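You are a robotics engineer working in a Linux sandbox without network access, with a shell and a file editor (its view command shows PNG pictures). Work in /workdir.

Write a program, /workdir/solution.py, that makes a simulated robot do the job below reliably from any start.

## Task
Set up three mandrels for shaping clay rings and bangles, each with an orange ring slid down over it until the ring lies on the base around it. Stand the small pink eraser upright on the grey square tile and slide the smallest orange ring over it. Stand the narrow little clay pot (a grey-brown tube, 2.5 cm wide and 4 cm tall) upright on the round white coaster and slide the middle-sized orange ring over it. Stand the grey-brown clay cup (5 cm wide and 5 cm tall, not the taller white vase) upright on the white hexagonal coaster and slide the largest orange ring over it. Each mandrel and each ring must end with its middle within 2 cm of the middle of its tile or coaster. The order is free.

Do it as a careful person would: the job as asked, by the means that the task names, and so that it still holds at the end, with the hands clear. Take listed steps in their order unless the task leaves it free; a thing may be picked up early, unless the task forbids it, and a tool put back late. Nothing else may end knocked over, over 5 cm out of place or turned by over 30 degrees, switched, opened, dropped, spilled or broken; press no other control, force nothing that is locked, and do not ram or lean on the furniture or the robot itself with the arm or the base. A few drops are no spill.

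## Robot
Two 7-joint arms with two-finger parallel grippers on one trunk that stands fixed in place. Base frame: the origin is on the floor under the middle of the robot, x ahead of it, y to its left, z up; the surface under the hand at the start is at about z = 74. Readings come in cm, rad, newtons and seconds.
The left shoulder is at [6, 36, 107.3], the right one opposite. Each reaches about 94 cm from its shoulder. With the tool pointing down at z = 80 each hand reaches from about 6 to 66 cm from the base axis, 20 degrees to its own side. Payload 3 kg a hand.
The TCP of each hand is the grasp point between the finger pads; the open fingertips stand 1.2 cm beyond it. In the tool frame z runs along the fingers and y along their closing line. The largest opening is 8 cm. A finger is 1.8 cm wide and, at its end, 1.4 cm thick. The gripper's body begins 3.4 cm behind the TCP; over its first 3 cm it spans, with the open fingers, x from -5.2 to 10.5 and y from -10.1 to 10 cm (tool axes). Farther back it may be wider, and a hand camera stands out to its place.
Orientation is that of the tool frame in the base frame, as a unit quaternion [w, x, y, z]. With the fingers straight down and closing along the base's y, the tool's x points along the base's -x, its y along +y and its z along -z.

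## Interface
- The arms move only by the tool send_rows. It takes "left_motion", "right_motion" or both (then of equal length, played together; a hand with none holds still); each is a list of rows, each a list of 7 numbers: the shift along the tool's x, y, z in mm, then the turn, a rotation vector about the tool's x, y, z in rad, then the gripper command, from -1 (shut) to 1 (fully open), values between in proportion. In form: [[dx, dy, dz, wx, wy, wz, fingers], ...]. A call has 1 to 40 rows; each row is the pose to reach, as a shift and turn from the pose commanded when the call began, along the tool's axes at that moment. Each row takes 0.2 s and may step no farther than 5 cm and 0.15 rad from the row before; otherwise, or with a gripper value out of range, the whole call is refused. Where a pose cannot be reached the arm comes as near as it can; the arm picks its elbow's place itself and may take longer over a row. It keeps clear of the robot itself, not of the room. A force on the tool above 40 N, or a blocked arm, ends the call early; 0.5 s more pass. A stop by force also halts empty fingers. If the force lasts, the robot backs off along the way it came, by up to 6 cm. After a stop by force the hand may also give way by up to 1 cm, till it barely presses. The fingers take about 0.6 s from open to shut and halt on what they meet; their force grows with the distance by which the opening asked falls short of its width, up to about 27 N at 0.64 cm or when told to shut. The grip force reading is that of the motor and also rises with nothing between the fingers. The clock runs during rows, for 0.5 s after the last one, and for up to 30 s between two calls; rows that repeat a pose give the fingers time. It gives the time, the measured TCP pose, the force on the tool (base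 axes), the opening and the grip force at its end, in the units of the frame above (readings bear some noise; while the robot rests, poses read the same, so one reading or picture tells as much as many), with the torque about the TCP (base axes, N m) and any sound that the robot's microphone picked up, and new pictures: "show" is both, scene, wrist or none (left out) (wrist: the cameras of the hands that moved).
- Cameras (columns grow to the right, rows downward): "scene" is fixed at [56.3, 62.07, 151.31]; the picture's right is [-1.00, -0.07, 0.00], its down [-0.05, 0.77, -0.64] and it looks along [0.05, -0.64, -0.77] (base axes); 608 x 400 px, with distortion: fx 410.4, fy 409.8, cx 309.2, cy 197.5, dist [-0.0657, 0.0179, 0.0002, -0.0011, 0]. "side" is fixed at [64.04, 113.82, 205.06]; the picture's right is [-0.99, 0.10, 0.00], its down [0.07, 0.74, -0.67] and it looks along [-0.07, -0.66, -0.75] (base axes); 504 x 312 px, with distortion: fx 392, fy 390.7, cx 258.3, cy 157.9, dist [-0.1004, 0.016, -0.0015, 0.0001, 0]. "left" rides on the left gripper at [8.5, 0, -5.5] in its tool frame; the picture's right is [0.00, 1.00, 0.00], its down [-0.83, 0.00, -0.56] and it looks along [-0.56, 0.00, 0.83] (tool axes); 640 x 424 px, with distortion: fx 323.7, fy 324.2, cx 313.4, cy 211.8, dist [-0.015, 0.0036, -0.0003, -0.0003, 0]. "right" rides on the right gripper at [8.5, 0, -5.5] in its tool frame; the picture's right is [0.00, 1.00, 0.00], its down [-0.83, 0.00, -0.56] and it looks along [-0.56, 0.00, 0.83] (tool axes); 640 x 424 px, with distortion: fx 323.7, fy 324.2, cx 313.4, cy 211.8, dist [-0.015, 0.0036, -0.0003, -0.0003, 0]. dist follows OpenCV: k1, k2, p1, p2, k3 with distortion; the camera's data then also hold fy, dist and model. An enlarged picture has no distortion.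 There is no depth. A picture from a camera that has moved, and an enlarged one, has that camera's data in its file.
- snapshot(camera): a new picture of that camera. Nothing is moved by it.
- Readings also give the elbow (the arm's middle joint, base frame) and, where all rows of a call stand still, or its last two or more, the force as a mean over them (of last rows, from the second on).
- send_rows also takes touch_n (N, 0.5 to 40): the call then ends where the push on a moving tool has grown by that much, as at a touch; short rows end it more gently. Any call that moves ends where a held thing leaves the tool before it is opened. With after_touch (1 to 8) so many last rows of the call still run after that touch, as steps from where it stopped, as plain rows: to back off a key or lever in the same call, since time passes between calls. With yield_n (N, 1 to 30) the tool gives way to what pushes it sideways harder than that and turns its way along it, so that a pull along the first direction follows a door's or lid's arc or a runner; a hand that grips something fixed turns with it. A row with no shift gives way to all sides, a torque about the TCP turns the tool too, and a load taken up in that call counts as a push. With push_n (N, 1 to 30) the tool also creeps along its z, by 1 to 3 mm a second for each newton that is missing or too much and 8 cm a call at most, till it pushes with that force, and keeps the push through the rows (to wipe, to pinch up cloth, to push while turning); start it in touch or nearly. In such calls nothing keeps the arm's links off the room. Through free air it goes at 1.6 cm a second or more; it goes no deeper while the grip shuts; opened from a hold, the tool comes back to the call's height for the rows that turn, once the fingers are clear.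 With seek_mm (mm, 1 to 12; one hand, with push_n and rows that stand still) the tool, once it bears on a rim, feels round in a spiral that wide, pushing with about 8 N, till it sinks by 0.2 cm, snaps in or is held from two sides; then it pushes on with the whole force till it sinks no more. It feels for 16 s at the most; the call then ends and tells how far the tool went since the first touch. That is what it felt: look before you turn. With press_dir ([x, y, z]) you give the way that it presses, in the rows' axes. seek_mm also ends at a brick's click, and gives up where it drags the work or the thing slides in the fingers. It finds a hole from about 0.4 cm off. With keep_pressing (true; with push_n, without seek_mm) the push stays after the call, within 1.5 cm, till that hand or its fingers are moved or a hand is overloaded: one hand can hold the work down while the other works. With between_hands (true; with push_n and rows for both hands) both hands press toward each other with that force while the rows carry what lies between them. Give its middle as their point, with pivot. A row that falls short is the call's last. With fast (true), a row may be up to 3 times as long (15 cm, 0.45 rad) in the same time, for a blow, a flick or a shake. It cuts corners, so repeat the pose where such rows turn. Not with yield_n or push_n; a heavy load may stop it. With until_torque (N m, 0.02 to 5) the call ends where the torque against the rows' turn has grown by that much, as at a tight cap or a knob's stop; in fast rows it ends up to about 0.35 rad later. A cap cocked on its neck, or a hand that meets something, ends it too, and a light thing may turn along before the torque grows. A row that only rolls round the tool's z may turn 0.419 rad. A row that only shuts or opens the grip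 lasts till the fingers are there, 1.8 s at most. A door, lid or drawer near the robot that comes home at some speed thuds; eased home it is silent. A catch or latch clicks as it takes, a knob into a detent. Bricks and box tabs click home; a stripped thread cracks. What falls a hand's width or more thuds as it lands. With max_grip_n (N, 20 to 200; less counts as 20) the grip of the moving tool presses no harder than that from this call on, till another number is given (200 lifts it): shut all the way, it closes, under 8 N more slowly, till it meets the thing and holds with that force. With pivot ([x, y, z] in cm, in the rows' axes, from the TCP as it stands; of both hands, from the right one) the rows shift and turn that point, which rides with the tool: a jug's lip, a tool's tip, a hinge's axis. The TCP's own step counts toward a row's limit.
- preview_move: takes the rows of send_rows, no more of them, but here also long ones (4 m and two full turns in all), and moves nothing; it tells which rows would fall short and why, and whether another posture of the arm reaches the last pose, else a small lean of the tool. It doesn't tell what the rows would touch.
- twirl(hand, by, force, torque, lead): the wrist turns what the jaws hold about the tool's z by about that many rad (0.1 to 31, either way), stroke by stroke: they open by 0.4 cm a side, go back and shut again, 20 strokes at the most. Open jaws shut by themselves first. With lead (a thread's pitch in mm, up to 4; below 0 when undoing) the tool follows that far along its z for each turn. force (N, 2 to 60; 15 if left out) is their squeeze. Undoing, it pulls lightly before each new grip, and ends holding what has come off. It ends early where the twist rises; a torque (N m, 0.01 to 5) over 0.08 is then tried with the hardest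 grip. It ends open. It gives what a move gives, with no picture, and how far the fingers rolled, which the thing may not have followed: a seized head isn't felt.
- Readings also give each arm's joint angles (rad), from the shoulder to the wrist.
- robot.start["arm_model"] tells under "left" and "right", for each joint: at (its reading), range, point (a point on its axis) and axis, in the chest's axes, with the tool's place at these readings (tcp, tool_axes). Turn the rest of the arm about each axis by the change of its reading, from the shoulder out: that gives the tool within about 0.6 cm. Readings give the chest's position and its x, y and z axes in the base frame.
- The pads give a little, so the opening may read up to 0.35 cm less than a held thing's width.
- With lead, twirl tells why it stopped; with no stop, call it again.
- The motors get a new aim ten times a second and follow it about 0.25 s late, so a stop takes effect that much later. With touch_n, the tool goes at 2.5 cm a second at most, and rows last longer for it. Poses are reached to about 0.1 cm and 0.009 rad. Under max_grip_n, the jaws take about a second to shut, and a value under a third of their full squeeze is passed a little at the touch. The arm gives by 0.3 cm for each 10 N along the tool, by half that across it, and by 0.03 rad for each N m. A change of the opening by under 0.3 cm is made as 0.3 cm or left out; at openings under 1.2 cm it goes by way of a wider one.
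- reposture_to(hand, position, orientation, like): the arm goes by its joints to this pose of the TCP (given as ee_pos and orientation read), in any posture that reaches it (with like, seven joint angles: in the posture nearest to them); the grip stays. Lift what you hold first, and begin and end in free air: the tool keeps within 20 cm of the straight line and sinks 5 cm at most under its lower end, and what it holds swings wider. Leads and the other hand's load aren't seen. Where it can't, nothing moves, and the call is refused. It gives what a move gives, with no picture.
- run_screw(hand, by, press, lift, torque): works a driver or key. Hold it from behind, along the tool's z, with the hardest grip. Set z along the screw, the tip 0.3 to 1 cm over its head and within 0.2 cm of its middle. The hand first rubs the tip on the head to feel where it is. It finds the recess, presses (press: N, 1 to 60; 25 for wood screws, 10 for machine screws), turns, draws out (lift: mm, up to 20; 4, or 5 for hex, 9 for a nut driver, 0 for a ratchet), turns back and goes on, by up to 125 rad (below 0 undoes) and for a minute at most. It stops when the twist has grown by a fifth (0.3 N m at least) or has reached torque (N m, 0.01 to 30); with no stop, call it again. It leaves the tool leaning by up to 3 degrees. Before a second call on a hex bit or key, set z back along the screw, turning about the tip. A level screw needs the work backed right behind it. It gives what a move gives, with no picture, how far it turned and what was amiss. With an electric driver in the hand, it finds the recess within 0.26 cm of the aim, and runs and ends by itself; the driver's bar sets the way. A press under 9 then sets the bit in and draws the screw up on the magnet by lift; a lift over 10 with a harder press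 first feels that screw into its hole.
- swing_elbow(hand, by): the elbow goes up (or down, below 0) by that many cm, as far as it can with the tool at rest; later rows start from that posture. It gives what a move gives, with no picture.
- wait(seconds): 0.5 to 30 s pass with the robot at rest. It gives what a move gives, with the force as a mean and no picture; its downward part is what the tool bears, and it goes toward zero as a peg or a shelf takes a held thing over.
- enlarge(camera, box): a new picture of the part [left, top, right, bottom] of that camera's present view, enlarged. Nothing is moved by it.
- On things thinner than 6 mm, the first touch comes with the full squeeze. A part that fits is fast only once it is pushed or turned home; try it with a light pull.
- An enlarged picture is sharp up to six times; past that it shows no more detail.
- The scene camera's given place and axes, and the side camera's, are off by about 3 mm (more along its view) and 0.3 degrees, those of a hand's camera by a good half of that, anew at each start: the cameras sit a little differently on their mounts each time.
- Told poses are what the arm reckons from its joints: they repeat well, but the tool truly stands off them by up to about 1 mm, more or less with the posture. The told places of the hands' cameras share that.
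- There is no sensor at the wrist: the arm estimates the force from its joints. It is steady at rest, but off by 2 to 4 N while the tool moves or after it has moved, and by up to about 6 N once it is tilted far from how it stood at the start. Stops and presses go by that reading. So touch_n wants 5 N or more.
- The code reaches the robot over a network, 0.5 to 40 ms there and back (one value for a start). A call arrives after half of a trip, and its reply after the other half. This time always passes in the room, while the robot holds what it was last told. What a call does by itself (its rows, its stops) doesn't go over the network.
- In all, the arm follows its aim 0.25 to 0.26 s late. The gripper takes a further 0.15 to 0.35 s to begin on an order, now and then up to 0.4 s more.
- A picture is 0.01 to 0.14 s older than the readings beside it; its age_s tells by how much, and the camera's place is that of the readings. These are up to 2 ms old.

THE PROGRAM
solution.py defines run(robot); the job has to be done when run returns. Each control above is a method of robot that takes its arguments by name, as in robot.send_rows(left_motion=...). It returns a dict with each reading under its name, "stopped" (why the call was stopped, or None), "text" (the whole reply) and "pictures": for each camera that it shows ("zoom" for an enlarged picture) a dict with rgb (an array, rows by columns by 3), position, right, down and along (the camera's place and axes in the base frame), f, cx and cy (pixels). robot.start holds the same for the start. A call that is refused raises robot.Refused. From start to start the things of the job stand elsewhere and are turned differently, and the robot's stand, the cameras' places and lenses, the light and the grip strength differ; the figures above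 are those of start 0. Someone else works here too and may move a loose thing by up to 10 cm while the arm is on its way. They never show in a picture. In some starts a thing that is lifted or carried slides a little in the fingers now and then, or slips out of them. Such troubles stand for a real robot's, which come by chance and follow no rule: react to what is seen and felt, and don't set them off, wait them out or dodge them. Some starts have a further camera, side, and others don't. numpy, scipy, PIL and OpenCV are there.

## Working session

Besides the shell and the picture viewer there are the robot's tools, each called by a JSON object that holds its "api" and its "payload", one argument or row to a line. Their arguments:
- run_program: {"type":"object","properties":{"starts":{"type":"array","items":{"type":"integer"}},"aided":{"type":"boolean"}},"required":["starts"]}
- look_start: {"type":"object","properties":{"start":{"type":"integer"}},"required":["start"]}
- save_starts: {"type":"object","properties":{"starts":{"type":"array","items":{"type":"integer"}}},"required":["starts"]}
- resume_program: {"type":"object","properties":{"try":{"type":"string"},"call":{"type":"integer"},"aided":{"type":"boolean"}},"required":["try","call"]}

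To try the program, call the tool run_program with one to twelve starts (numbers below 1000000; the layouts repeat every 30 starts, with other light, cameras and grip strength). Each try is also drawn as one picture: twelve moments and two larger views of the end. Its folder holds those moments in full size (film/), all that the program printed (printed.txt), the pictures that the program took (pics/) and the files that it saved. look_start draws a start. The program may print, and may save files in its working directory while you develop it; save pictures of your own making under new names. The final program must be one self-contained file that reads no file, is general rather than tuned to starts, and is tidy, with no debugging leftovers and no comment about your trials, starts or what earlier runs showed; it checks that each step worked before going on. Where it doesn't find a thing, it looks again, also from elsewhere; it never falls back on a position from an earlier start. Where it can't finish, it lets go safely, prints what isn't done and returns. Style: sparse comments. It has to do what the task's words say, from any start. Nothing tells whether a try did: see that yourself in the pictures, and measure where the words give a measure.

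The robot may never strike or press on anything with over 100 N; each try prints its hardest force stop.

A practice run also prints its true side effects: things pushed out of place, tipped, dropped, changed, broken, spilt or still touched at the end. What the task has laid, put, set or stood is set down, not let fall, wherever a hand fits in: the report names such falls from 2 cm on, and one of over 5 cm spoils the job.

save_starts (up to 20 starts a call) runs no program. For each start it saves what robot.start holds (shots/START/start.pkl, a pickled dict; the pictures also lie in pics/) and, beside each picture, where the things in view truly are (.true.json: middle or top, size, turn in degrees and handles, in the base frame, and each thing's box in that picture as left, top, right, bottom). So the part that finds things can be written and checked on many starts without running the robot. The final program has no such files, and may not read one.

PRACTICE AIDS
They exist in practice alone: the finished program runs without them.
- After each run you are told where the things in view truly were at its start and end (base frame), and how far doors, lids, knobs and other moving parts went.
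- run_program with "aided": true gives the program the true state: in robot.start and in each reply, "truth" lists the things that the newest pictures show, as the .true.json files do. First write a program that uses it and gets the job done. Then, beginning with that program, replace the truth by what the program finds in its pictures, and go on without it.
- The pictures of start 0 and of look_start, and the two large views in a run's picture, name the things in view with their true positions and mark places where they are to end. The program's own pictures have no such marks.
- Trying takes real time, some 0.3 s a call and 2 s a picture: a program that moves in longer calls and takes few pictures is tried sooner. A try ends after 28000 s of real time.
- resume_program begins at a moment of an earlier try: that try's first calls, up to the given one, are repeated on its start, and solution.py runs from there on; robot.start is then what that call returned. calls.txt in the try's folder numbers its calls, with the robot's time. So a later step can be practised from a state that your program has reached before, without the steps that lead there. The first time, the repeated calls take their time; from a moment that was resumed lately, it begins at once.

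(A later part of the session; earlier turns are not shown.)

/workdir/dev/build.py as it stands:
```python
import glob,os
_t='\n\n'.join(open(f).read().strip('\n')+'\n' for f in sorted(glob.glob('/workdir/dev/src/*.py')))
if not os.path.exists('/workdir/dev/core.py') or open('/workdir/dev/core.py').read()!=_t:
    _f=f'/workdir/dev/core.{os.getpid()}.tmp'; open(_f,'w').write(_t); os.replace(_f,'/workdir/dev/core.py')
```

```bash
cd /workdir && python3 dev/build.py && wc -l dev/core.py && sed -n 1,520p dev/core.py
```

```text
1508 dev/core.py
"""Stand three mandrels on their bases and slide an orange ring down over each.

Lengths are in cm. A pose is [x, y, z, yaw, tilt] in the base frame, angles in degrees: the jaws
close along a level line, and a positive tilt raises the side that carries the hand camera.
"""
import contextlib
import itertools
from dataclasses import dataclass, field, replace

import cv2
import numpy as np
from scipy import ndimage, optimize
from scipy.spatial.transform import Rotation

TABLE = 74.0
BENCH_DEPTH = 44.0
WALL_GAP = 5.0
CELL = 0.5
SHOULDER = (6.0, 36.0)
UP = np.array([0.0, 0.0, 1.0])
PAD = np.array([0.0, 0.0, 0.35])
TINT = np.array([[1, 0, 0], [-1, -1, 0.15], [0, 1, 0]])
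HANDS = ('left', 'right')
SIDE = {'left': 1, 'right': -1}


@dataclass(frozen=True)
class Kind:
    """Profile: (radius, level) up the outside. Tint: redness, blueness and lightness, less the bench's."""
    label: str
    profile: tuple
    tint: tuple
    contrast: float
    bore: float = 0.0
    grip_depth: float = 0.0
    corners: int = 0

    @property
    def radius(self):
        return max(self.profile)[0]

    @property
    def height(self):
        return self.profile[-1][1]


PINK, ORANGE, CLAY = (0.28, -0.06, -0.01), (0.31, -0.22, -0.03), (0, 0.025, -0.05)
GREY, WHITE = (-0.01, 0.02, 0), (-0.08, 0.12, 0.05)
KINDS = {
    'large': Kind('largest ring', ((3.08, 0), (3.24, 1.8), (3.24, 2)), ORANGE, 0.68, 2.96, 0.25),
    'middle': Kind('middle-sized ring', ((2.3, 0), (2.43, 1.8), (2.43, 2)), ORANGE, 0.68, 2.18, 0.5),
    'small': Kind('smallest ring', ((1.57, 0), (1.72, 1.8), (1.72, 2)), ORANGE, 0.68, 1.47, 0.5),
    'cup': Kind('clay cup', ((2.2, 0), (2.42, 4.8), (2.3, 5.0)), CLAY, 0.55, 1.9, 1.3),
    'pot': Kind('clay pot', ((1.11, 0), (1.18, 0.2), (1.2, 3.8), (1.05, 3.95)), CLAY, 0.62, 0.9, 1.1),
    'eraser': Kind('pink eraser', ((0.8, 0), (0.86, 0.6), (0.86, 1.6), (0.65, 2.15), (0.33, 2.4)), PINK, 0.62, 0, 0.85),
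    'hex': Kind('hexagonal coaster', ((3.65, 0), (3.8, 0.56), (3.67, 0.7)), WHITE, 0.66, corners=6),
    'round': Kind('round coaster', ((3.52, 0), (3.8, 0.58), (3.7, 0.7)), WHITE, 0.66),
    'tile': Kind('square tile', ((4.45, 0), (4.75, 0.45), (4.62, 0.7)), GREY, 0.47, corners=4),
}
SETS = (('tile', 'eraser', 'small'), ('round', 'pot', 'middle'), ('hex', 'cup', 'large'))
BASES, MANDRELS, RINGS = zip(*SETS)


class Trouble(Exception):
    """A step went wrong in a way that planning again may mend, after a look round the spot if one is given."""

    def __init__(self, what, spot=None):
        super().__init__(what)
        self.spot = spot


@dataclass(eq=False)
class Thing:
    name: str
    centre: np.ndarray
    axes: np.ndarray = field(default_factory=lambda: np.eye(3))

    @property
    def axis(self):
        return self.axes[:, 2]

    @property
    def kind(self):
        return KINDS[self.name]

    @property
    def upright(self):
        return self.axis[2] > 0.97

    def span(self, dimension):
        """Extent along x, y or z."""
        along = min(abs(self.axis[dimension]), 1.0)
        return along * self.kind.height + np.sqrt(1 - along ** 2) * 2 * self.kind.radius

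    @property
    def rise(self):
        return self.span(2) / 2

    @property
    def top(self):
        return self.centre[2] + self.rise

    @property
    def foot(self):
        return self.centre[2] - self.rise

    def apart(self, other):
        return np.linalg.norm(self.centre[:2] - other.centre[:2])

    def distance(self, points):
        local = (points - self.centre) @ self.axes
        across, over = np.hypot(local[..., 0], local[..., 1]), abs(local[..., 2]) - self.kind.height / 2
        out = across - self.kind.radius
        if self.name in RINGS:
            out = np.maximum(out, self.kind.bore - across)
        return np.hypot(np.maximum(out, 0), np.maximum(over, 0)) + np.minimum(np.maximum(out, over), 0)

    def circle(self, radius, level, count=32):
        """The corners of a loop round the axis, at a level over the foot."""
        angle = np.linspace(0, 2 * np.pi, self.kind.corners or count, endpoint=False)
        local = np.column_stack([radius * np.cos(angle), radius * np.sin(angle), 0 * angle + level - self.kind.height / 2])
        return self.centre + local @ self.axes.T

    def carried(self, origin, axes):
        return Thing(self.name, origin + axes @ self.centre, axes @ self.axes)

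    def relative(self, origin, axes):
        return Thing(self.name, (self.centre - origin) @ axes, axes.T @ self.axes)


def turning(vector):
    return Rotation.from_rotvec(vector).as_matrix()


def standing(name, spot, floor=TABLE, turn=0.0):
    return Thing(name, np.array([spot[0], spot[1], floor + KINDS[name].height / 2]), turning(turn * UP))


def lying(name, spot, floor=TABLE, turn=0.0):
    return Thing(name, np.array([spot[0], spot[1], floor + KINDS[name].radius]), turning(turn * UP) @ turning([0, np.pi / 2, 0]))


def unit(vector):
    return vector / (np.linalg.norm(vector, axis=-1, keepdims=True) + 1e-9)


def camera_side(yaw):
    yaw = np.radians(yaw)
    return np.stack([-np.cos(yaw), -np.sin(yaw), np.zeros_like(yaw)], -1)


def tool_axes(poses):
    side, tilt = camera_side(poses[..., 3]), np.radians(poses[..., 4:])
    x, z = side * np.cos(tilt) + UP * np.sin(tilt), side * np.sin(tilt) - UP * np.cos(tilt)
    return np.stack([x, np.cross(z, x), z], -1)


def to_base(poses, points):
    return poses[..., None, :3] + points @ np.swapaxes(tool_axes(poses), -1, -2)


def shifted(poses, shift):
    poses = poses + np.zeros(np.shape(shift)[:-1] + (5,))
    poses[..., :3] += shift
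    return poses


def between(first, last, count):
    return np.linspace(*np.broadcast_arrays(first, last), count, axis=-2)


def grid(*axes):
    return np.array(list(itertools.product(*axes)), float)


def edge_cues(log, free, sigma):
    """Three complex maps: the doubled angle of any edge, and the ways in which redness and brightness grow."""
    log = cv2.GaussianBlur(log, (0, 0), sigma)
    slope = (cv2.Sobel(log, -1, 1, 0) + 1j * cv2.Sobel(log, -1, 0, 1)) * np.float32(np.hypot(sigma, 1) / 8)
    light, red, blue = slope.mean(-1), slope[..., 0] - slope[..., 1], slope[..., 2] - slope[..., 1]
    strength = np.sqrt(abs(light) ** 2 + abs(red) ** 2 + abs(blue) ** 2) + 1e-6
    faint = 0.06 / np.sqrt(sigma, dtype=np.float32)
    cues = [(light ** 2 + red ** 2 + blue ** 2) / (strength * (strength + faint)), red / (abs(red) + 0.04), light / (abs(light) + faint)]
    return (np.array(cues) * free).astype(np.complex64)[..., None].view(np.float32)


class View:
    """An undistorted picture, its camera, and a mask that leaves out the fingers."""
    LOGS = np.log(np.arange(256, dtype=np.float32) + 10)

    def __init__(self, picture, eye, wood):
        self.lens = np.array([[picture['f'], 0, picture['cx']],
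                              [0, picture.get('fy', picture['f']), picture['cy']], [0, 0, 1]])
        self.rgb = cv2.undistort(picture['rgb'], self.lens, np.array(picture.get('dist', [0.0] * 5)))
        self.eye, self.wood = eye, wood
        self.matrix = self.lens @ np.array([picture['right'], picture['down'], picture['along']])
        self.free = np.pad(np.ones(np.subtract(self.rgb.shape[:2], 6), np.uint8), 3)
        self.cue_maps, self.screens = {}, []

    @property
    def log(self):
        return cv2.LUT(self.rgb, self.LOGS)

    def project(self, points):
        image = (points - self.eye) @ self.matrix.T
        return image[..., :2] / np.maximum(image[..., 2:], 1e-3)

    def sample(self, image, points):
        return cv2.remap(image, self.project(points).astype(np.float32), None, cv2.INTER_LINEAR, borderMode=cv2.BORDER_REPLICATE)

    def evidence(self, parts, middle, blur):
        """For each trial, the weighted edge cues at its points, at a scale of about so many cm at the middle."""
        pixels = blur * self.lens[0, 0] / ((middle - self.eye) @ self.matrix[2])
        sigma = 2 ** np.clip(np.rint(np.log2(pixels)), 0, 3)
        if sigma not in self.cue_maps:
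            self.cue_maps[sigma] = np.rint(128 + 127 * edge_cues(self.log, self.free, sigma)).astype(np.uint8)
        return sum(np.tensordot(self.sample(self.cue_maps[sigma][cue], points) - 128.0, weights) for points, weights, cue in parts) / 127

    def plane(self, z):
        """Homography from (x, y) at this height to the picture."""
        return np.column_stack([self.matrix[:, :2], self.matrix @ (z * UP - self.eye)])

    def hide(self, points):
        cv2.fillConvexPoly(self.free, cv2.convexHull(self.project(points).astype(np.int32)), 0)

    def hide_fingers(self, origin, axes, width):
        sections = ((1.4, -0.15, 1.6), (-0.7, -0.15, 1.7), (-2.3, 0.7, 2.9), (-3.6, 0.7, 2.9))
        for side, pair in itertools.product((-1, 1), zip(sections, sections[1:])):
            corners = [[x, side * (width / 2 + y), z] for z, *span in pair for y in span for x in (-1.15, 1.15)]
            self.hide(origin + np.array(corners) @ axes.T)
        return self

    def from_above(self, image, z, corner, shape, cell):
        """An image of this view laid out on a level plane, rows along x and columns along y."""
        cells = np.array([[0, cell, corner[0]], [cell, 0, corner[1]], [0, 0, 1]])
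        return cv2.warpPerspective(image, self.plane(z) @ cells, (int(shape[1]), int(shape[0])),
                                   flags=cv2.INTER_LINEAR | cv2.WARP_INVERSE_MAP)


def far_edge(views, rough=None):
    """The x of the bench's far edge: roughly where wood gives way to grey wall, or the sharpest line near a rough value."""
    corner, shape, cell = (45.0, -40.0), (325, 450), 0.2
    total, seen = 0.0, 12.0
    for view in views:
        slope = ndimage.gaussian_filter(view.from_above(view.log, TABLE, corner, shape, cell), (1, 7, 0), (1, 0, 0))[:, ::6]
        free = ndimage.binary_erosion(view.from_above(view.free, TABLE, corner, shape, cell), iterations=5)[:, ::6]
        if rough is None:
            strength = np.clip(slope[..., 2] - slope[..., 0], -0.015, 0.015)
        else:
            strength = np.tanh(20 * np.linalg.norm(slope - ndimage.median_filter(slope, (11, 1, 1)), axis=-1))
        total, seen = total + (strength * free).sum(1), seen + free.sum(1)
    places = corner[0] + cell * np.arange(1, shape[0] + 1)
    return places[np.argmax(total / seen * (rough is None or abs(places - rough + 1.5) < 4))]


class Stereo:
    """Heights of the surfaces in overlapping views, by a sweep of level planes at half size."""
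    HALF = np.array([[0.5, 0, -0.25], [0, 0.5, -0.25], [0, 0, 1]])

    def __init__(self, views):
        self.views = views
        textures = {view: self.texture(view) for view in views}
        self.heights = [self.sweep(view, textures) for view in views]

    @staticmethod
    def texture(view):
        image = cv2.GaussianBlur(cv2.resize(view.log, None, fx=0.5, fy=0.5, interpolation=cv2.INTER_AREA), (0, 0), 0.6)
        free = cv2.erode(view.free, np.ones((3, 3)))[::2, ::2].astype(np.float32)

        def around(values):
            return cv2.GaussianBlur(values * free, (0, 0), 2.5) / (cv2.GaussianBlur(free, (0, 0), 2.5) + 1e-3)

        detail = image.mean(-1) - around(image.mean(-1))
        warmth = image[..., 0] - image[..., 2]
        return np.dstack([detail * free / np.sqrt(around(detail ** 2) + 0.012 ** 2), warmth - np.median(warmth), free])

    def sweep(self, view, textures):
        own, over = textures[view], view.eye[2] - TABLE
        levels = view.eye[2] - 1 / np.linspace(1 / (over + 1), 1 / (over - 20), 90)
        near = sorted(self.views, key=lambda other: np.linalg.norm(other.eye - view.eye))[1:6]
        costs = np.empty(own.shape[:2] + levels.shape, np.float32)
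        for index, z in enumerate(levels):
            back = np.linalg.inv(self.HALF @ view.plane(z))
            best = second = np.full(own.shape[:2], 0.75, np.float32)
            for other in near:
                warped = cv2.warpPerspective(textures[other], self.HALF @ other.plane(z) @ back,
                                             own.shape[1::-1], flags=cv2.INTER_LINEAR | cv2.WARP_INVERSE_MAP)
                error = cv2.absdiff(warped, own)
                cost = np.minimum(error[..., 0], 1.5) * 0.8 + np.minimum(error[..., 1] * 1.5, 0.4)
                cost = cv2.blur(np.where(warped[..., 2] * own[..., 2] > 0.99, cost, np.float32(0.75)), (5, 5))
                best, second = np.minimum(best, cost), np.minimum(second, np.maximum(best, cost))
            costs[..., index] = (best + second) / 2
        choice = self.smoothed(costs).argmin(-1)
        matched = (np.take_along_axis(costs, choice[..., None], -1)[..., 0] < 0.62) & (own[..., 2] > 0)
        heights = levels[choice]
        bias = np.median(heights[matched & (abs(heights - TABLE) < 0.95)]) - TABLE
        return np.where(matched, heights - bias * ((view.eye[2] - heights) / over) ** 2, np.nan).astype(np.float32)

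    @staticmethod
    def smoothed(costs, step=0.08, jump=1.2):
        """Semi-global matching along the four picture directions."""
        total = np.zeros_like(costs)
        for axis, way in itertools.product((0, 1), (1, -1)):
            run = np.zeros_like(np.moveaxis(costs, axis, 0)[0])
            for line, sums in zip(np.moveaxis(costs, axis, 0)[::way], np.moveaxis(total, axis, 0)[::way]):
                run -= run.min(-1, keepdims=True)
                best = np.minimum(run, jump)
                best[:, 1:] = np.minimum(best[:, 1:], run[:, :-1] + step)
                best[:, :-1] = np.minimum(best[:, :-1], run[:, 1:] + step)
                run = line + best
                sums += run
        return total

    def votes(self, points):
        """How many views see a surface at each point, and how many see through it."""
        agree = through = 0
        for view, heights in zip(self.views, self.heights):
            column, row = np.clip(np.rint(view.project(points) / 2 - 0.25), 0, np.subtract(heights.shape[::-1], 1)).astype(int).T
            above = points[:, 2] - heights[row, column]
            agree, through = agree + (abs(above) < 0.7), through + (above > 1.5)
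        return agree, through

    def points(self, front):
        found = []
        for view, heights in zip(self.views, self.heights):
            row, column = np.nonzero(np.isfinite(heights))
            rays = np.column_stack([column * 2 + 0.5, row * 2 + 0.5, np.ones(len(row))]) @ np.linalg.inv(view.matrix).T
            points = view.eye + rays * ((heights[row, column] - view.eye[2]) / rays[:, 2])[:, None]
            points = points[view.eye[0] + rays[:, 0] * (TABLE - view.eye[2]) / rays[:, 2] > front]
            agree, through = self.votes(points)
            found.append(points[(agree > 2) & (through < 0.7 * agree) | (agree == 2) & (through == 0) & (points[:, 2] > TABLE + 10)])
        return np.vstack(found, dtype=np.float32)


ANY, RED, LIGHT = range(3)
BLURS = (0.16, 0.08, 0.04)


def climb(worth, start, cover, floor):
    """The cross-entropy method: moves a cloud of trials uphill, and keeps it at least so wide."""
    random = np.random.default_rng(0)
    for _ in range(3):
        trials = random.multivariate_normal(start, cover, 300)
        best = trials[np.argsort(worth(trials))[-20:]]
        start, cover = best.mean(0), 2 * np.cov(best.T)
    return start, cover + np.diag(np.square(floor))


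def edge_points(corners, project, cue, count, sign=1):
    """Evenly spread points on the outline of some corners, with the weights for a cue that grows or falls inward."""
    hull = cv2.convexHull(project(corners).astype(np.float32), returnPoints=False)[:, 0]
    loop = corners[np.append(hull, hull[0])]
    steps = np.diff(project(loop) @ [1, 1j])
    along = np.append(0, abs(steps).cumsum())
    marks = (np.arange(count) + 0.5) * along[-1] / count
    outward = -1j * np.exp(1j * np.angle(steps[np.searchsorted(along, marks) - 1]))
    weights = outward ** 2 if cue == ANY else -sign * outward
    points = np.column_stack([np.interp(marks, along, values) for values in loop.T])
    return points, np.column_stack([weights.real, weights.imag]), cue


def edges(thing, eye, project, cue):
    """The outline of a thing, and its mouth or its bright rim."""
    kind = thing.kind
    yield edge_points(np.vstack([thing.circle(*step) for step in kind.profile]), project, cue, 48)
    if thing.name in BASES:
        yield edge_points(thing.circle(kind.radius + 0.04, 0.52), project, LIGHT, 48)
    elif kind.bore and unit(eye - thing.centre - thing.axis * kind.height / 2) @ thing.axis > 0.15:
        yield edge_points(thing.circle(kind.bore, kind.height), project, ANY if thing.name in RINGS else LIGHT, 32, -1)


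class Outline:
    """The edges that a thing should show in a view, less what is out of the picture or hidden."""

    def __init__(self, thing, view, others):
        self.thing, self.view = thing, view
        self.screens = [other for other in others + view.screens
                        if other.name not in (thing.name, *BASES) and other.distance(thing.centre) < 16]
        self.edges = list(edges(thing, view.eye, view.project, RED if thing.name in RINGS else ANY))
        self.parts, self.count = [], 0
        for points, weights, cue in self.edges:
            shown = self.shown(points)
            if shown.any():
                self.parts.append((points[shown] - thing.centre, weights[shown], cue))
                self.count += shown.sum()

    def shown(self, points):
        shown = self.view.sample(self.view.free, points[None])[0] > 0
        rays = points[:, None] + unit(self.view.eye - points)[:, None] * np.geomspace(0.3, 16, 70)[:, None]
        for screen in self.screens:
            shown &= screen.distance(rays).min(1) > 0.1
        return shown

    def match(self, centres, turns, blur):
        """Summed edge evidence for the thing moved to each centre and turned by each matrix."""
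        parts = [(centres[:, None] + points @ np.swapaxes(turns, 1, 2), weights, cue) for points, weights, cue in self.parts]
        return self.view.evidence(parts, self.thing.centre, blur)

    def tints(self):
        inward = 0.7 if self.thing.name in MANDRELS else 1 - 0.2 / self.thing.kind.radius
        points = self.thing.centre + inward * (self.edges[0][0] - self.thing.centre)
        return self.view.sample(self.view.log, points[None])[0][self.shown(points)] @ TINT - self.view.wood


def outlines(thing, views, others):
    ahead = [view for view in views if unit(thing.centre - view.eye) @ view.matrix[2] > 0.6]
    return [outline for outline in (Outline(thing, view, others) for view in ahead) if outline.count >= 10]


def fit(guess, views, others, spread, hinge, stiffness):
    """Moves and turns a thing to where its outlines match best, from a coarse scale to a fine one."""
    thing, move, cover = guess, np.zeros(4), np.diag(np.square(spread))

    def worth(trials):
        centres, turns = guess.centre + trials[:, :3], turning((trials[:, 3:] - move[3]) * hinge)
        match = sum(outline.match(centres, turns, blur) for outline in seen)
        return match / sum(outline.count for outline in seen) - trials ** 2 @ stiffness

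    for blur in BLURS:
        seen = outlines(thing, views, others)
        if seen:
            move, cover = climb(worth, move, cover, np.minimum(spread, [blur / 2] * 3 + [blur / 4]))
            thing = Thing(guess.name, guess.centre + move[:3], turning(move[3] * hinge) @ guess.axes)
    return thing


def likeness(thing, views, others):
    """How well edges and colour match in the views that show most of it; about 1 where the thing truly is."""
    seen = outlines(thing, views, others)
    if not seen:
        return 0.0
    counts = np.array([outline.count for outline in seen])
    matches = np.array([outline.match(thing.centre[None], np.eye(3)[None], BLURS[-1])[0] for outline in seen])
    better = np.nonzero(matches >= np.median(matches))[0]
    tints = np.vstack([seen[index].tints() for index in better])
    miss = np.linalg.norm(np.median(tints, 0) - thing.kind.tint) if len(tints) else 0.2
    return matches[better].sum() / (counts[better].sum() + 3) / thing.kind.contrast - 3 * max(miss - 0.07, 0)


def lip_evidence(thing, views):
    """A little for a lying pot or cup if the crease under its lip shows at the right end, much against it at the wrong one."""
    if thing.upright or thing.kind.tint != CLAY:
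        return 0.0
    depths, total = np.arange(0, 1.15, 0.05), 0.0
    for view, (sign, levels) in itertools.product(views, ((1, thing.kind.height - depths), (-1, depths))):
        loops = np.array([thing.circle(thing.kind.radius - 0.1, level, 48) for level in levels])
        facing = unit(loops[0] - loops[0].mean(0)) @ unit(view.eye - thing.centre) > 0.6
        facing &= view.sample(view.free, loops).all(0)
        if facing.any():
            light = view.sample(view.log, loops[:, facing]).mean((1, 2))
            banks = np.minimum(np.maximum.accumulate(light), np.maximum.accumulate(light[::-1])[::-1])
            total += sign * min((banks - light).max(), 0.15) / len(views)
    return min(total, 5 * total) - 0.05


class Chart:
    """Edge cues of several views laid over each other on level planes, to propose where things are."""
    CELL = 0.15

    def __init__(self, views, middle, reach):
        self.views, self.corner, self.shape = views, np.subtract(middle[:2], reach), np.full(2, 2) * reach // self.CELL
        self.level, self.cues = None, None

    def plane(self, z):
        if z != self.level:
            cues, seen = 0.0, np.float32(0.5)
            for view in self.views:
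                log, free = (view.from_above(image, z, self.corner, self.shape, self.CELL) for image in (view.log, view.free))
                free = cv2.erode(free, np.ones((5, 5)))
                cues, seen = cues + edge_cues(log, free, 1.0), seen + free
            self.level, self.cues = z, cues / (np.linalg.norm(cues, axis=-1) + 0.1 * seen)[..., None]
        return self.cues

    def match(self, thing):
        cues = self.plane(round(thing.centre[2] + thing.upright * (thing.kind.height / 2 - 0.2 * (not thing.kind.bore) * thing.kind.height), 1))
        total, count = 0.0, 0
        for points, weights, cue in edges(thing, 300 * UP, lambda points: points[:, 1::-1], RED if thing.kind.tint[0] > 0.15 else ANY):
            kernels = np.zeros((2, 71, 71), np.float32)
            np.add.at(kernels, (slice(None), *np.rint(points[:, :2].T / self.CELL + 35).astype(int)), weights.T)
            for part, kernel in enumerate(kernels):
                total = total + cv2.filter2D(cues[cue, ..., part], -1, kernel, borderType=cv2.BORDER_CONSTANT)
            count += len(points)
        return total / count

    def proposals(self, shapes):
        """The likeliest places for any of these things, which are given at the origin."""
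        matches = np.array([self.match(thing) for thing in shapes], np.float32)
        best = matches.max(0)
        peaks = np.argwhere((best == ndimage.maximum_filter(best, 11)) & (best > 0.3))
        for x, y in sorted(peaks, key=lambda peak: -best[tuple(peak)])[:8]:
            thing = shapes[matches[:, x, y].argmax()]
            yield replace(thing, centre=thing.centre + np.append(self.corner + self.CELL * np.array([x, y]), 0))


def floor_at(spot, others):
    tops = [base.top for base in others if base.name in BASES and np.linalg.norm(base.centre[:2] - spot[:2]) < 3.3]
    return max(tops, default=TABLE)


def rested(thing, others):
    floor = TABLE if thing.name in BASES else floor_at(thing.centre, others)
    return replace(thing, centre=thing.centre + (floor - thing.foot) * UP)


def guesses(name, chart, others):
    """A few places where a thing may stand, and then a few where it may lie."""
    corners = KINDS[name].corners
    groups = [[standing(name, (0, 0), TABLE, turn) for turn in (np.arange(0, 2 * np.pi / corners, 0.13) if corners else [0])]]
    if name not in BASES:
        raised = TABLE + KINDS['tile'].height
        groups.append([standing(name, (0, 0), raised)])
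        groups.extend([lying(name, (0, 0), floor, turn) for turn in np.radians(range(0, 180, 12))] for floor in (TABLE, raised))
    for shapes in groups:
        found = sorted((rested(thing, others) for thing in chart.proposals(shapes)), key=lambda thing: -likeness(thing, chart.views, others))
        if shapes[0].upright:
            yield from found[:3]
        else:
            yield from (replace(thing, axes=turning(turn * UP) @ thing.axes) for thing in found[:5] for turn in np.pi / 2 * np.arange(4))
```

```bash
cd /workdir && sed -n 520,1000p dev/core.py
```

```text
def find(name, chart, others, known=None):
    """The best match for a thing if it is good enough. Less is asked at the place where it is known to be."""
    excluding = (Carton.name, *(BASES if name in BASES else RINGS if name in RINGS else RINGS + MANDRELS))
    rivals, views = [other for other in others if other.name in excluding], chart.views
    found, best = None, 0.0
    for guess in itertools.chain([known] * bool(known), guesses(name, chart, others)):
        if best > 0.9 and found.upright and not guess.upright:
            break
        hold, bar, start = (0.35, 0.33, 0.15) if guess is known else (0.03, 0.75, -0.1 * (not guess.upright))
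        turn = 0.06 * (guess.kind.corners > 0 or not guess.upright)
        thing = fit(rested(guess, others), views, others, [0.3, 0.3, 0.1, turn], UP, (hold, hold, 1, 3 * hold))
        if not thing.upright and len(views) > 1 and likeness(thing, views, others) > 0.5:
            thing = fit(thing, views, others, [0.2, 0.2, 0.2, 0.15], unit(np.cross(UP, thing.axis)), (hold, hold, 0.1, 0.5))
        worth = likeness(thing, views, others) + lip_evidence(thing, views)
        confirmed = guess is known or len(outlines(thing, views, others)) >= min(len(views), 2)
        if confirmed and worth > max(bar, best - start) and all(other.distance(thing.centre) > thing.kind.radius / 2 for other in rivals):
            found, best = rested(thing, others), worth + start
    return found


def measure_load(load, gripped, view, others, origin, axes):
    """The load in the tool frame, which may have slid down or turned in the fingers since it was gripped."""
    thing = fit(gripped.carried(origin, axes), [view], others, [0.25, 0.25, 0.4, 0.08], axes[:, 1], (0.7, 0.7, 0.1, 1.5))
    bar = likeness(load.carried(origin, axes), [view], others) + (0.03 if load.name in RINGS else 0.2)
    return thing.relative(origin, axes) if likeness(thing, [view], others) > max(bar, 0.35) else load


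def pad_shift(view, origin, axes, width):
    """How far a hand camera sits from its told place, by the dark finger pads in its view."""
    pads = [origin + grid((-0.95, 0.82), side * (width / 2 + np.array([0, 0.92])), (-0.42, 1.08)) @ axes.T for side in (-1, 1)]
    parts = [edge_points(corners, view.project, LIGHT, 60, -1) for corners in pads]
    shift, cover = np.zeros(3), 0.04 * np.eye(3)
    for blur in BLURS:
        shift, cover = climb(lambda trials: view.evidence([(points - trials[:, None], *rest) for points, *rest in parts], origin, blur),
                             shift, cover, [blur / 2] * 3)
    return shift


class Carton:
    """The open cardboard box. Its flaps overhang the bench, and are given a wide berth on their outer sides."""
    name = 'carton'
    SIZE = np.array([12.1, 6.8, 12.4])
    FLAP = 6.75
    FLAPS = (((0, 1, 0), 78), ((0, -1, 0), 26), ((-1, 0, 0), 22), ((1, 0, 0), 48))

    def __init__(self, x, y, turn):
        origin, turned = np.array([x, y, TABLE]), turning(turn * UP)
        self.slabs, self.points = [(origin + self.SIZE * UP / 2, turned, self.SIZE * [1, 1, 0.5])], []
        for out, angle in self.FLAPS:
            out, across, angle = np.array(out), np.cross(out, UP), np.radians(angle)
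            along = out * np.sin(angle) + UP * np.cos(angle)
            middle = origin + turned @ (out * (self.SIZE - 0.15) + UP * (self.SIZE[2] - 0.3 * abs(out[0])) + along * self.FLAP / 2)
            axes = turned @ np.column_stack([along, across, np.cross(along, across)])
            half = np.array([self.FLAP / 2, abs(across) @ self.SIZE - 0.15, 1.1])
            self.slabs.append((middle + 0.7 * axes[:, 2], axes, half))
            self.points.extend(middle + grid(np.linspace(-0.9, 0.9, 4), np.linspace(-0.95, 0.95, 8), [0]) * half @ axes.T)

    def distance(self, points):
        return np.min([np.linalg.norm(np.maximum(abs((points - middle) @ axes) - half, 0), axis=-1)
                       for middle, axes, half in self.slabs], 0)

    def hide_in(self, view):
        for middle, axes, half in self.slabs:
            view.hide(middle + grid(*[(-1, 1)] * 3) * half @ axes.T)


def distances(solid):
    """How far each cell of a three-dimensional grid lies from the nearest solid one."""
    layers = np.moveaxis(~solid, -1, 0).astype(np.uint8, order='C')
    level = np.array([np.minimum(cv2.distanceTransform(layer, cv2.DIST_L2, cv2.DIST_MASK_PRECISE), 200) ** 2 for layer in layers])
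    heights = np.arange(len(layers), dtype=np.float32)[:, None, None]
    return CELL * np.stack([np.sqrt((level + (heights - height) ** 2).min(0)) for height in heights], -1)


def find_carton(points):
    """Matches the flaps to the high stereo points."""
    corner, shape = np.array([20, -70, TABLE + 8]), (160, 280, 28)
    cells = np.rint((points[points[:, 2] > TABLE + 7] - corner) / CELL).astype(int)
    solid = np.zeros(shape, bool)
    solid[tuple(cells[((cells >= 0) & (cells < shape)).all(1)].T)] = True
    near = np.exp(-(distances(solid) / 0.8) ** 2)
    model, best, place = np.array(Carton(0, 0, 0).points), 0.0, None
    for turn in np.radians(range(0, 360, 4)):
        offsets = np.rint((model @ turning(-turn * UP) - corner * UP) / CELL).astype(int)
        match = sum(np.roll(near[..., z], (-x, -y), (0, 1)) for x, y, z in offsets) / len(offsets)
        if match.max() > best:
            best, place = match.max(), np.append(corner[:2] + CELL * np.argwhere(match == match.max())[0], turn)

    def worth(trials):
        flaps = model @ turning(-trials[:, 2:] * UP) + (trials * [1, 1, 0])[:, None]
        return ndimage.map_coordinates(near, ((flaps - corner) / CELL).T, order=1).sum(0)

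    return Carton(*climb(worth, place, np.diag([0.1, 0.1, 0.001]), [0] * 3)[0]) if best > 0.4 else None


class Room:
    """Distance fields to the clutter, the wall and the things of the job."""
    SHAPE = (128, 256, 60)

    def __init__(self, edge, stereo, points, carton, things):
        self.edge = edge
        self.corner = np.array([edge - 56, -64, TABLE], np.float32)
        sure = points[:, 2] < TABLE + 7
        agree, through = stereo.votes(points[~sure])
        sure[~sure] = agree > 2 + through
        points = points[sure & (points[:, 0] > edge - BENCH_DEPTH) & (points[:, 0] < edge - 1.5)]
        if carton:
            points = points[carton.distance(points) > np.where(points[:, 2] > TABLE + 7, 3.0, 0.5)]
        count = np.zeros(self.SHAPE, np.float32)
        np.add.at(count, self.index(points), 1)
        density = ndimage.uniform_filter(count, 3)
        # Low clutter is the median height of a column; tall things may overhang what is seen under them.
        above = ndimage.uniform_filter(count[..., 9::-1].cumsum(-1)[..., ::-1], (3, 3, 1))
        low = (above > 0.5 * above[..., :1]) & (above > 3)
        self.bare = low[..., 0] & ~low[..., 1] & self.wooden(stereo.views)
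        low[..., :2] = low[..., 2:3]
        tall = (count > 0) & (density > 0.5)
        tall[..., :8] = False
        solid = np.maximum.accumulate(tall[..., ::-1], -1)[..., ::-1]
        hidden = solid & ~tall
        agree, through = stereo.votes(self.corner + CELL * np.argwhere(hidden))
        solid[hidden] = through < 2 + agree
        solid[..., :4] = solid[..., 4:5]
        solid = ndimage.binary_opening(solid, np.ones((2, 2, 2)))
        solid[..., :10] |= low
        solid |= tall
        for thing in things:
            near = self.around(thing, 14)
            solid[near] &= thing.distance(self.places(near)) > 1.3
        # Broad, flat clutter may carry thin parts that stereo misses.
        flat = ndimage.binary_opening(solid[..., 2] & ~solid[..., 5], np.ones((3, 3)))
        suspect = ndimage.binary_dilation(flat, iterations=3)[..., None] & (CELL * np.arange(self.SHAPE[2]) <= 4)
        self.clutter = np.minimum(distances(solid), distances(suspect) + 0.7)
        for level in range(self.SHAPE[2] if carton else 0):
            layer = np.s_[:, :, level:level + 1]
            self.clutter[layer] = np.minimum(self.clutter[layer], carton.distance(self.places(layer)))
        self.field = self.clutter

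    def places(self, block):
        return self.corner + CELL * np.stack(np.meshgrid(*[np.arange(size)[part] for size, part in zip(self.SHAPE, block)], indexing='ij'), -1)

    def wooden(self, views):
        votes = 0
        for view in views:
            log, free = (view.from_above(image, TABLE, self.corner, self.SHAPE, CELL) for image in (view.log, view.free))
            votes = votes + free * np.where((abs(log @ TINT - view.wood) < [0.07, 0.09, 0.07]).all(-1), 1, -1)
        return ndimage.median_filter(votes, 3) > 0

    def index(self, points):
        cells = np.rint((points - self.corner) / CELL).astype(np.int32)
        return tuple(np.clip(cells[..., axis], 0, size - 1) for axis, size in enumerate(self.SHAPE))

    def around(self, thing, cells):
        return tuple(slice(max(middle - cells, 0), middle + cells) for middle in self.index(thing.centre))

    def furnish(self, things):
        self.field = self.clutter.copy()
        for thing in things:
            near = self.around(thing, 26)
            lenience = 0.6 if thing.name in BASES else 0.0
            self.field[near] = np.minimum(self.field[near], thing.distance(self.places(near)) + lenience)

    def gap(self, points):
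        return np.minimum(self.to_obstacles(points), self.to_shoulders(points))

    def to_obstacles(self, points):
        cells = np.moveaxis((points - self.corner) / CELL, -1, 0)
        return np.minimum(ndimage.map_coordinates(self.field, cells, order=1, mode='nearest'), self.to_wall(points))

    @staticmethod
    def to_shoulders(points):
        return np.hypot(points[..., 0] - SHOULDER[0], abs(points[..., 1]) - SHOULDER[1]) - 12.5

    def to_wall(self, points):
        return self.edge + WALL_GAP - 0.3 - points[..., 0]

    def floor(self, reach):
        """For each column, the height from which up all is at least this far from anything."""
        blocked = self.field < reach
        top = self.SHAPE[2] - blocked[..., ::-1].argmax(-1)
        return TABLE + np.maximum(blocked.any(-1) * top * CELL, reach)


# The left hand as spheres (x, y, z, radius) in the tool frame; the right one is its mirror image.
LEFT_HAND = np.vstack([
    grid((-1.3, 0, 1.3), np.linspace(-9.6, 9.6, 15), [-3.9], [0.5]),
    grid([0], np.linspace(-7.9, 7.9, 11), (-5.6, -7.3, -8.8), [2.2]),
    grid((-1, 1), (-1, 1), [-9.8], [2.2]),
    grid((-4.7, -3.5), (-1, 1), (-4.8, -6.3, -7.8), [0.5]),
    [(x, y, z, 0.5) for x, z in ((9.5, -5.3), (10.2, -6.5), (9, -7.4), (8.1, -6.1)) for y in (-0.8, 0.8)],
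    [(x, 0, z, 0.5) for x, z in ((3.6, -9), (5, -8.3), (6.5, -7.5))],
    [(3.9 * np.cos(angle), 3.9 * np.sin(angle), -11.5, 0.5) for angle in np.radians(range(0, 360, 24))],
    grid((-1.3, 1.3), (4.5, 6.6), [-13], [2.2]),
    [(0, y, z, 0.5) for y, z in ((-5, -11.9), (-6.5, -11.9), (-8, -11.9), (-9.5, -11.1), (-9.7, -9.6))],
    grid([0], [0], (-14, -17, -20, -23, -26), [4.4]),
])
HAND_SHAPE = {hand: LEFT_HAND * [1, side, 1, 1] for hand, side in SIDE.items()}
WRIST_RADIUS = 6.0


def fingers(width, load=None):
    outline = ((0.3, 0.9), (1.1, 0.9), (0.3, 0.2), (1.1, 0.2), (1.3, -0.5), (1.8, -1.3), (2.3, -2.1), (2.3, -3.0))
    points = [[x, side * (width / 2 + y), z] for x in (-0.6, 0.6) for side in (-1, 1) for y, z in outline]
    if load:
        for level in (0.3, load.kind.height - 0.3):
            points.extend(load.circle(load.kind.radius - 0.3, level, 10))
    return np.column_stack([points, np.full(len(points), 0.3)])


def upright_tilt(axis):
    """The hand's tilt at which an axis given in the tool frame points straight up."""
    return np.degrees(np.arctan2(axis[..., 0], -axis[..., 2]))


class Arm:
    """Predicts the joints along hand paths, by the least joint motion as the controller does."""

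    def __init__(self, model, origin, axes):
        self.zero, self.limits = np.array(model['at']), np.array(model['range'])
        self.pivots = origin + np.array(model['point']) @ axes
        self.hinges = unit(np.array(model['axis']) @ axes)
        self.tcp = origin + np.array(model['tcp']) @ axes
        self.tool = (np.array(model['tool_axes']) @ axes).T

    def forward(self, joints):
        turn, shift, pivots, hinges = np.tile(np.eye(3), (len(joints), 1, 1)), 0.0, [], []
        for pivot, hinge, angle in zip(self.pivots, self.hinges, (joints - self.zero).T):
            pivots.append(turn @ pivot + shift)
            hinges.append(turn @ hinge)
            turn = turn @ Rotation.from_rotvec(angle[:, None] * hinge).as_matrix()
            shift = pivots[-1] - turn @ pivot
        return turn @ self.tcp + shift, turn @ self.tool, np.stack(pivots, 1), np.stack(hinges, 1)

    def facing(self, spots):
        """Joints and poses with the elbow on top, the fingers down and the arm turned toward each spot."""
        offsets = spots[:, :2] - self.pivots[0, :2]
        joints = np.outer(np.arctan2(offsets[:, 1], offsets[:, 0]), [-1, 0, 0, 0, 0, 0, -1]) + [0, -0.1, 0, 2.1, 0, np.pi - 2, 0]
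        return joints, np.pad(self.forward(joints)[0], ((0, 0), (0, 2)))

    def reach(self, paths):
        """Strain and wrist places along paths that are approached in that posture."""
        joints, poses = self.facing(paths[:, 0])
        strain, wrists = self.follow(joints, np.concatenate([between(poses, paths[:, 0], 16), paths], 1))
        return strain[:, 16:], wrists[:, 16:]

    def step(self, joints, places, axes, freedom):
        place, tool, pivots, hinges = self.forward(joints)
        error = np.hstack([(places - place) / 30, np.cross(tool, axes, axis=1).sum(2) / 2])
        motion = np.concatenate([np.cross(hinges, place[:, None] - pivots) / 30, hinges], 2) * np.array(freedom)[:, None]
        change = motion @ np.linalg.solve(np.swapaxes(motion, 1, 2) @ motion + 1e-3 * np.eye(6), error[..., None])
        return joints + np.clip(change[..., 0], -0.5, 0.5)

    def untwisted(self, joints):
        """Joints with the upper arm turned back as far as a straight joint move keeps the hand in its place."""
        place, axes = self.forward(joints[None])[:2]
        best = joints
        for _ in range(12):
            turned = self.step(best + joints[2] / 12 * np.array([[1, 0, -1, 0, 0, 0, 0]]), place, axes, [1, 1, 0, 1, 1, 1, 1])
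            if np.linalg.norm(self.forward((joints + turned) / 2)[0] - place) > 0.5 or abs(turned[0, 4]) > max(abs(best[4]), 1.2):
                break
            best = turned[0]
        return best

    def unwinding(self, joints, place):
        """Joints that lift the hand to a place with a stiff wrist, and then lead to the plain posture."""
        lifted = joints[None]
        for _ in range(40):
            elbow = lifted[0, 3] < self.limits[3, 1] - 0.15
            lifted = self.step(lifted, place, self.forward(lifted)[1], [1, 1, 0, elbow, 0, 0, 0])
        return np.vstack([between(joints, lifted[0], 3)[1:], between(lifted[0], self.facing(place[None])[0][0], 4)[1:]])

    def follow(self, joints, paths, twist=0.3):
        """Strain, and the places of wrist and lower forearm, at each pose of each path."""
        track = [joints + np.zeros((len(paths), 1))]
        for poses in np.swapaxes(paths, 0, 1):
            track.append(self.step(track[-1], poses[:, :3], tool_axes(poses), [1, 1, twist, 1, 1, 1, 1]))
        joints = np.stack(track[1:], 1)
        place, _, pivots, _ = (part.reshape(paths.shape[:2] + part.shape[1:]) for part in self.forward(joints.reshape(-1, 7)))
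        slack = np.minimum(joints - self.limits[:, 0], self.limits[:, 1] - joints)
        slack[..., 3] = np.minimum(slack[..., 3], (joints[..., 3] - 0.6) / 1.5)
        slack[..., 4] = (slack[..., 4] - 0.5) / 2
        miss = np.linalg.norm(place - paths[..., :3], axis=-1)
        strain = 20 * np.exp(np.minimum(-slack / 0.1, 4)).sum(-1) + 20 * np.maximum(miss - 2, 0)
        return strain, pivots[:, :, 4:5] + np.array([[0], [0.25]]) * (pivots[:, :, 3:4] - pivots[:, :, 4:5])


@dataclass
class Shot:
    hand: str
    picture: dict
    origin: np.ndarray
    axes: np.ndarray
    width: float


class Body:
    """The robot's arms, grippers and hand cameras."""

    def __init__(self, robot):
        self.robot, self.state = robot, dict(robot.start)
        chest = np.array(self.state['chest position']), np.array(self.state['chest axes'])
        self.arms = {hand: Arm(self.state['arm_model'][hand], *chest) for hand in HANDS}
        self.yaw = dict.fromkeys(HANDS, 0.0)
        self.asked = dict.fromkeys(HANDS, 8.0)
        self.stuck = set()
        self.wood = dict.fromkeys(HANDS, np.zeros(3))
        self.mount = {hand: (self.state['pictures'][hand]['position'] - self.tool(hand)[0]) @ self.tool(hand)[1] for hand in HANDS}

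    def tool(self, hand):
        turn = Rotation.from_quat(np.roll(self.state[hand + '_orientation'], -1))
        return np.array(self.state[hand + '_ee_pos']), turn.as_matrix()

    def pose(self, hand):
        origin, axes = self.tool(hand)
        yaw = np.degrees(np.arctan2(-axes[0, 1], axes[1, 1]))
        return np.array([*origin, self.yaw[hand] + (yaw - self.yaw[hand] + 180) % 360 - 180, upright_tilt(axes[2])])

    def joints(self, hand):
        return np.array(self.state[hand + '_joint angles'])

    def width(self, hand):
        return self.state[hand + '_width']

    def rows(self, hand, poses):
        origin, axes = self.tool(hand)
        turns = Rotation.from_matrix(axes.T @ tool_axes(poses)).as_rotvec()
        return np.column_stack([(poses[:, :3] - origin) @ axes * 10, turns, np.full(len(poses), self.asked[hand] / 4 - 1)]).tolist()

    def send(self, paths, **guard):
        try:
            reply = self.robot.send_rows(**{hand + '_motion': self.rows(hand, poses) for hand, poses in paths.items()}, **guard)
        except self.robot.Refused as refusal:
            raise Trouble(f'a move was refused: {refusal}') from refusal
        self.state.update(reply)
        for hand, poses in paths.items():
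            self.yaw[hand] = poses[np.linalg.norm(tool_axes(poses) - self.tool(hand)[1], axis=(1, 2)).argmin(), 3]
        return reply['stopped']

    def move(self, paths, speed=3.5, free=False, **guard):
        """Follows a list of poses with each hand named, resting at sharp corners. False if it is stopped."""
        paths = {hand: np.vstack([self.pose(hand), path]) for hand, path in paths.items()}
        steps = np.array([np.diff(path, axis=0) for path in paths.values()])
        lengths = np.linalg.norm(steps[..., :3], axis=-1)
        times = np.maximum(lengths / speed, np.linalg.norm(steps[..., 3:], axis=-1) / 7).max(0) + 1e-3
        bends = (unit(steps[:, 1:, :3]) * unit(steps[:, :-1, :3])).sum(-1)
        rests = np.append(1.5 * ((bends < 0.6) & (lengths[:, :-1] > 0.8)).any(0), 1.0) + 1e-3
        clock = np.append(0, np.column_stack([times, rests]).cumsum())
        ticks = np.linspace(0, clock[-1], int(clock[-1]) + 2)[1:]
        for part in np.array_split(ticks, len(ticks) // (7 if free else 25) + 1):
            rows = {hand: np.column_stack([np.interp(part, clock, np.repeat(values, 2)[1:]) for values in path.T])
                    for hand, path in paths.items()}
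            if self.send(rows, **guard):
                return False
            for hand, poses in rows.items():
                if np.linalg.norm(self.pose(hand)[:3] - poses[-1, :3]) > 0.8:
                    self.stuck.add(hand)
                    raise Trouble(f'the {hand} arm fell short')
                if free and abs(self.joints(hand)[2]) > 0.4:
                    self.reposture(hand, self.arms[hand].untwisted(self.joints(hand)), *self.tool(hand))
        return True

    def reposture(self, hand, joints, origin, axes):
        orientation = np.roll(Rotation.from_matrix(axes).as_quat(), 1)
        with contextlib.suppress(self.robot.Refused):
            self.state.update(self.robot.reposture_to(hand=hand, position=origin.tolist(), orientation=orientation.tolist(), like=joints.tolist()))

    def unwind(self, hand, place):
        track = self.arms[hand].unwinding(self.joints(hand), place)
        for joints, origin, axes in zip(track, *self.arms[hand].forward(track)[:2]):
            self.reposture(hand, joints, origin, axes)
        self.yaw[hand] = 0.0
        self.stuck.discard(hand)

    def grip(self, hand, width):
        self.asked[hand] = width
        for _ in range(3):
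            if not self.send({hand: np.tile(self.pose(hand), (3, 1))}):
                return

    def shoot(self, hand, picture=None):
        return Shot(hand, picture or self.robot.snapshot(camera=hand)['pictures'][hand], *self.tool(hand), self.width(hand))

    def view(self, shot):
        view = View(shot.picture, shot.origin + shot.axes @ self.mount[shot.hand], self.wood[shot.hand])
        view.hide_fingers(shot.origin, shot.axes, shot.width)
        return view

    def calibrate(self, shots):
        """Learns a camera's colour cast and true place from pictures of the bench made with open jaws."""
        last, images = shots[-1], np.array([shot.picture['rgb'] for shot in shots])
        self.wood[last.hand] = np.median(np.log(images[:, :300:5, ::5] + 10.0) @ TINT, (0, 1, 2))
        mean = View({**last.picture, 'rgb': images.mean(0).astype(np.uint8)}, last.origin + last.axes @ self.mount[last.hand], 0)
        self.mount[last.hand] += pad_shift(mean, last.origin, last.axes, last.width) @ last.axes


@dataclass
class Route:
    """The way out from a grasp or a set-down: low, lifted, moved aside, and high enough to look."""
    hand: str
    poses: np.ndarray
    cost: float

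    def moved(self, shift):
        return replace(self, poses=shifted(self.poses, shift))


@dataclass
class Goal:
    """Where a thing is to go: round a mandrel, off the middle of a base, or to a spot on the bench."""
    base: str = None
    mandrel: str = None
    spot: np.ndarray = field(default_factory=lambda: np.zeros(2))
    axes: np.ndarray = field(default_factory=lambda: np.eye(3))

    def point(self, things):
        if not self.base:
            return np.append(self.spot, TABLE)
        return np.append(things[self.mandrel or self.base].centre[:2] + self.spot, things[self.base].top)

    def tilt(self, load):
        """The hand's tilt that comes nearest to standing or laying the load as is wanted."""
        tilts = np.arange(-38, 58, 0.5)
        leans = np.arccos(np.clip((tool_axes(grid([0], [0], [0], [0], tilts)) @ load.axis)[:, 2], -1, 1))
        return tilts[np.argmin(abs(leans - np.arccos(self.axes[2, 2])) + abs(tilts) / 1000)]


@dataclass
class Plan:
    name: str
    grasp: Route
    goal: Goal
    cost: float


def opening(load):
    return min(load.span(1) + 1.7, 8.0)


def in_hand(thing, pose):
    return thing.relative(pose[:3], tool_axes(pose))


def grasp_poses(thing, yaws, tilt):
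    """Near the top of a thing that stands; one that lies is taken across its head, or end to end."""
    poses = grid([0], [0], [0], yaws, [tilt])
    load = in_hand(thing, poses[0])
    if thing.upright:
        offset = UP * (thing.rise - thing.kind.grip_depth)
    elif abs(load.axis[1]) < 0.7:
        offset = thing.axis * (thing.kind.height / 2 - 1.1)
    else:
        offset = UP * (thing.rise - 0.8)
    poses = shifted(poses, thing.centre + offset - tool_axes(poses) @ PAD)
    spheres = fingers(opening(load))
    lowest = (to_base(poses[0], spheres[:, :3])[:, 2] - spheres[:, 3]).min()
    return shifted(poses, max(thing.foot + 0.3 - lowest, 0) * UP)


def held(name, tilt):
    thing = standing(name, (0, 0))
    return in_hand(thing, grasp_poses(thing, [0], tilt)[0])


def cheapest(options):
    return min(options, key=lambda option: option.cost)


class Planner:
    EASY, TOO_RISKY, AWKWARD = 14.0, 120.0, 200.0
    TILTS = (-34, -30, -24, -17, -9, 0, 12, 24, 34)
    STEEP_TILTS = (-38, -31, -20, 0, 24, 42, 50, 57)

    def __init__(self, room, body, things, failed):
        self.room, self.body, self.things, self.failed = room, body, things, failed

    def clear_of(self, *left_out):
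        self.room.furnish(thing for name, thing in self.things.items() if name not in left_out)

    @staticmethod
    def yaws(hand):
```

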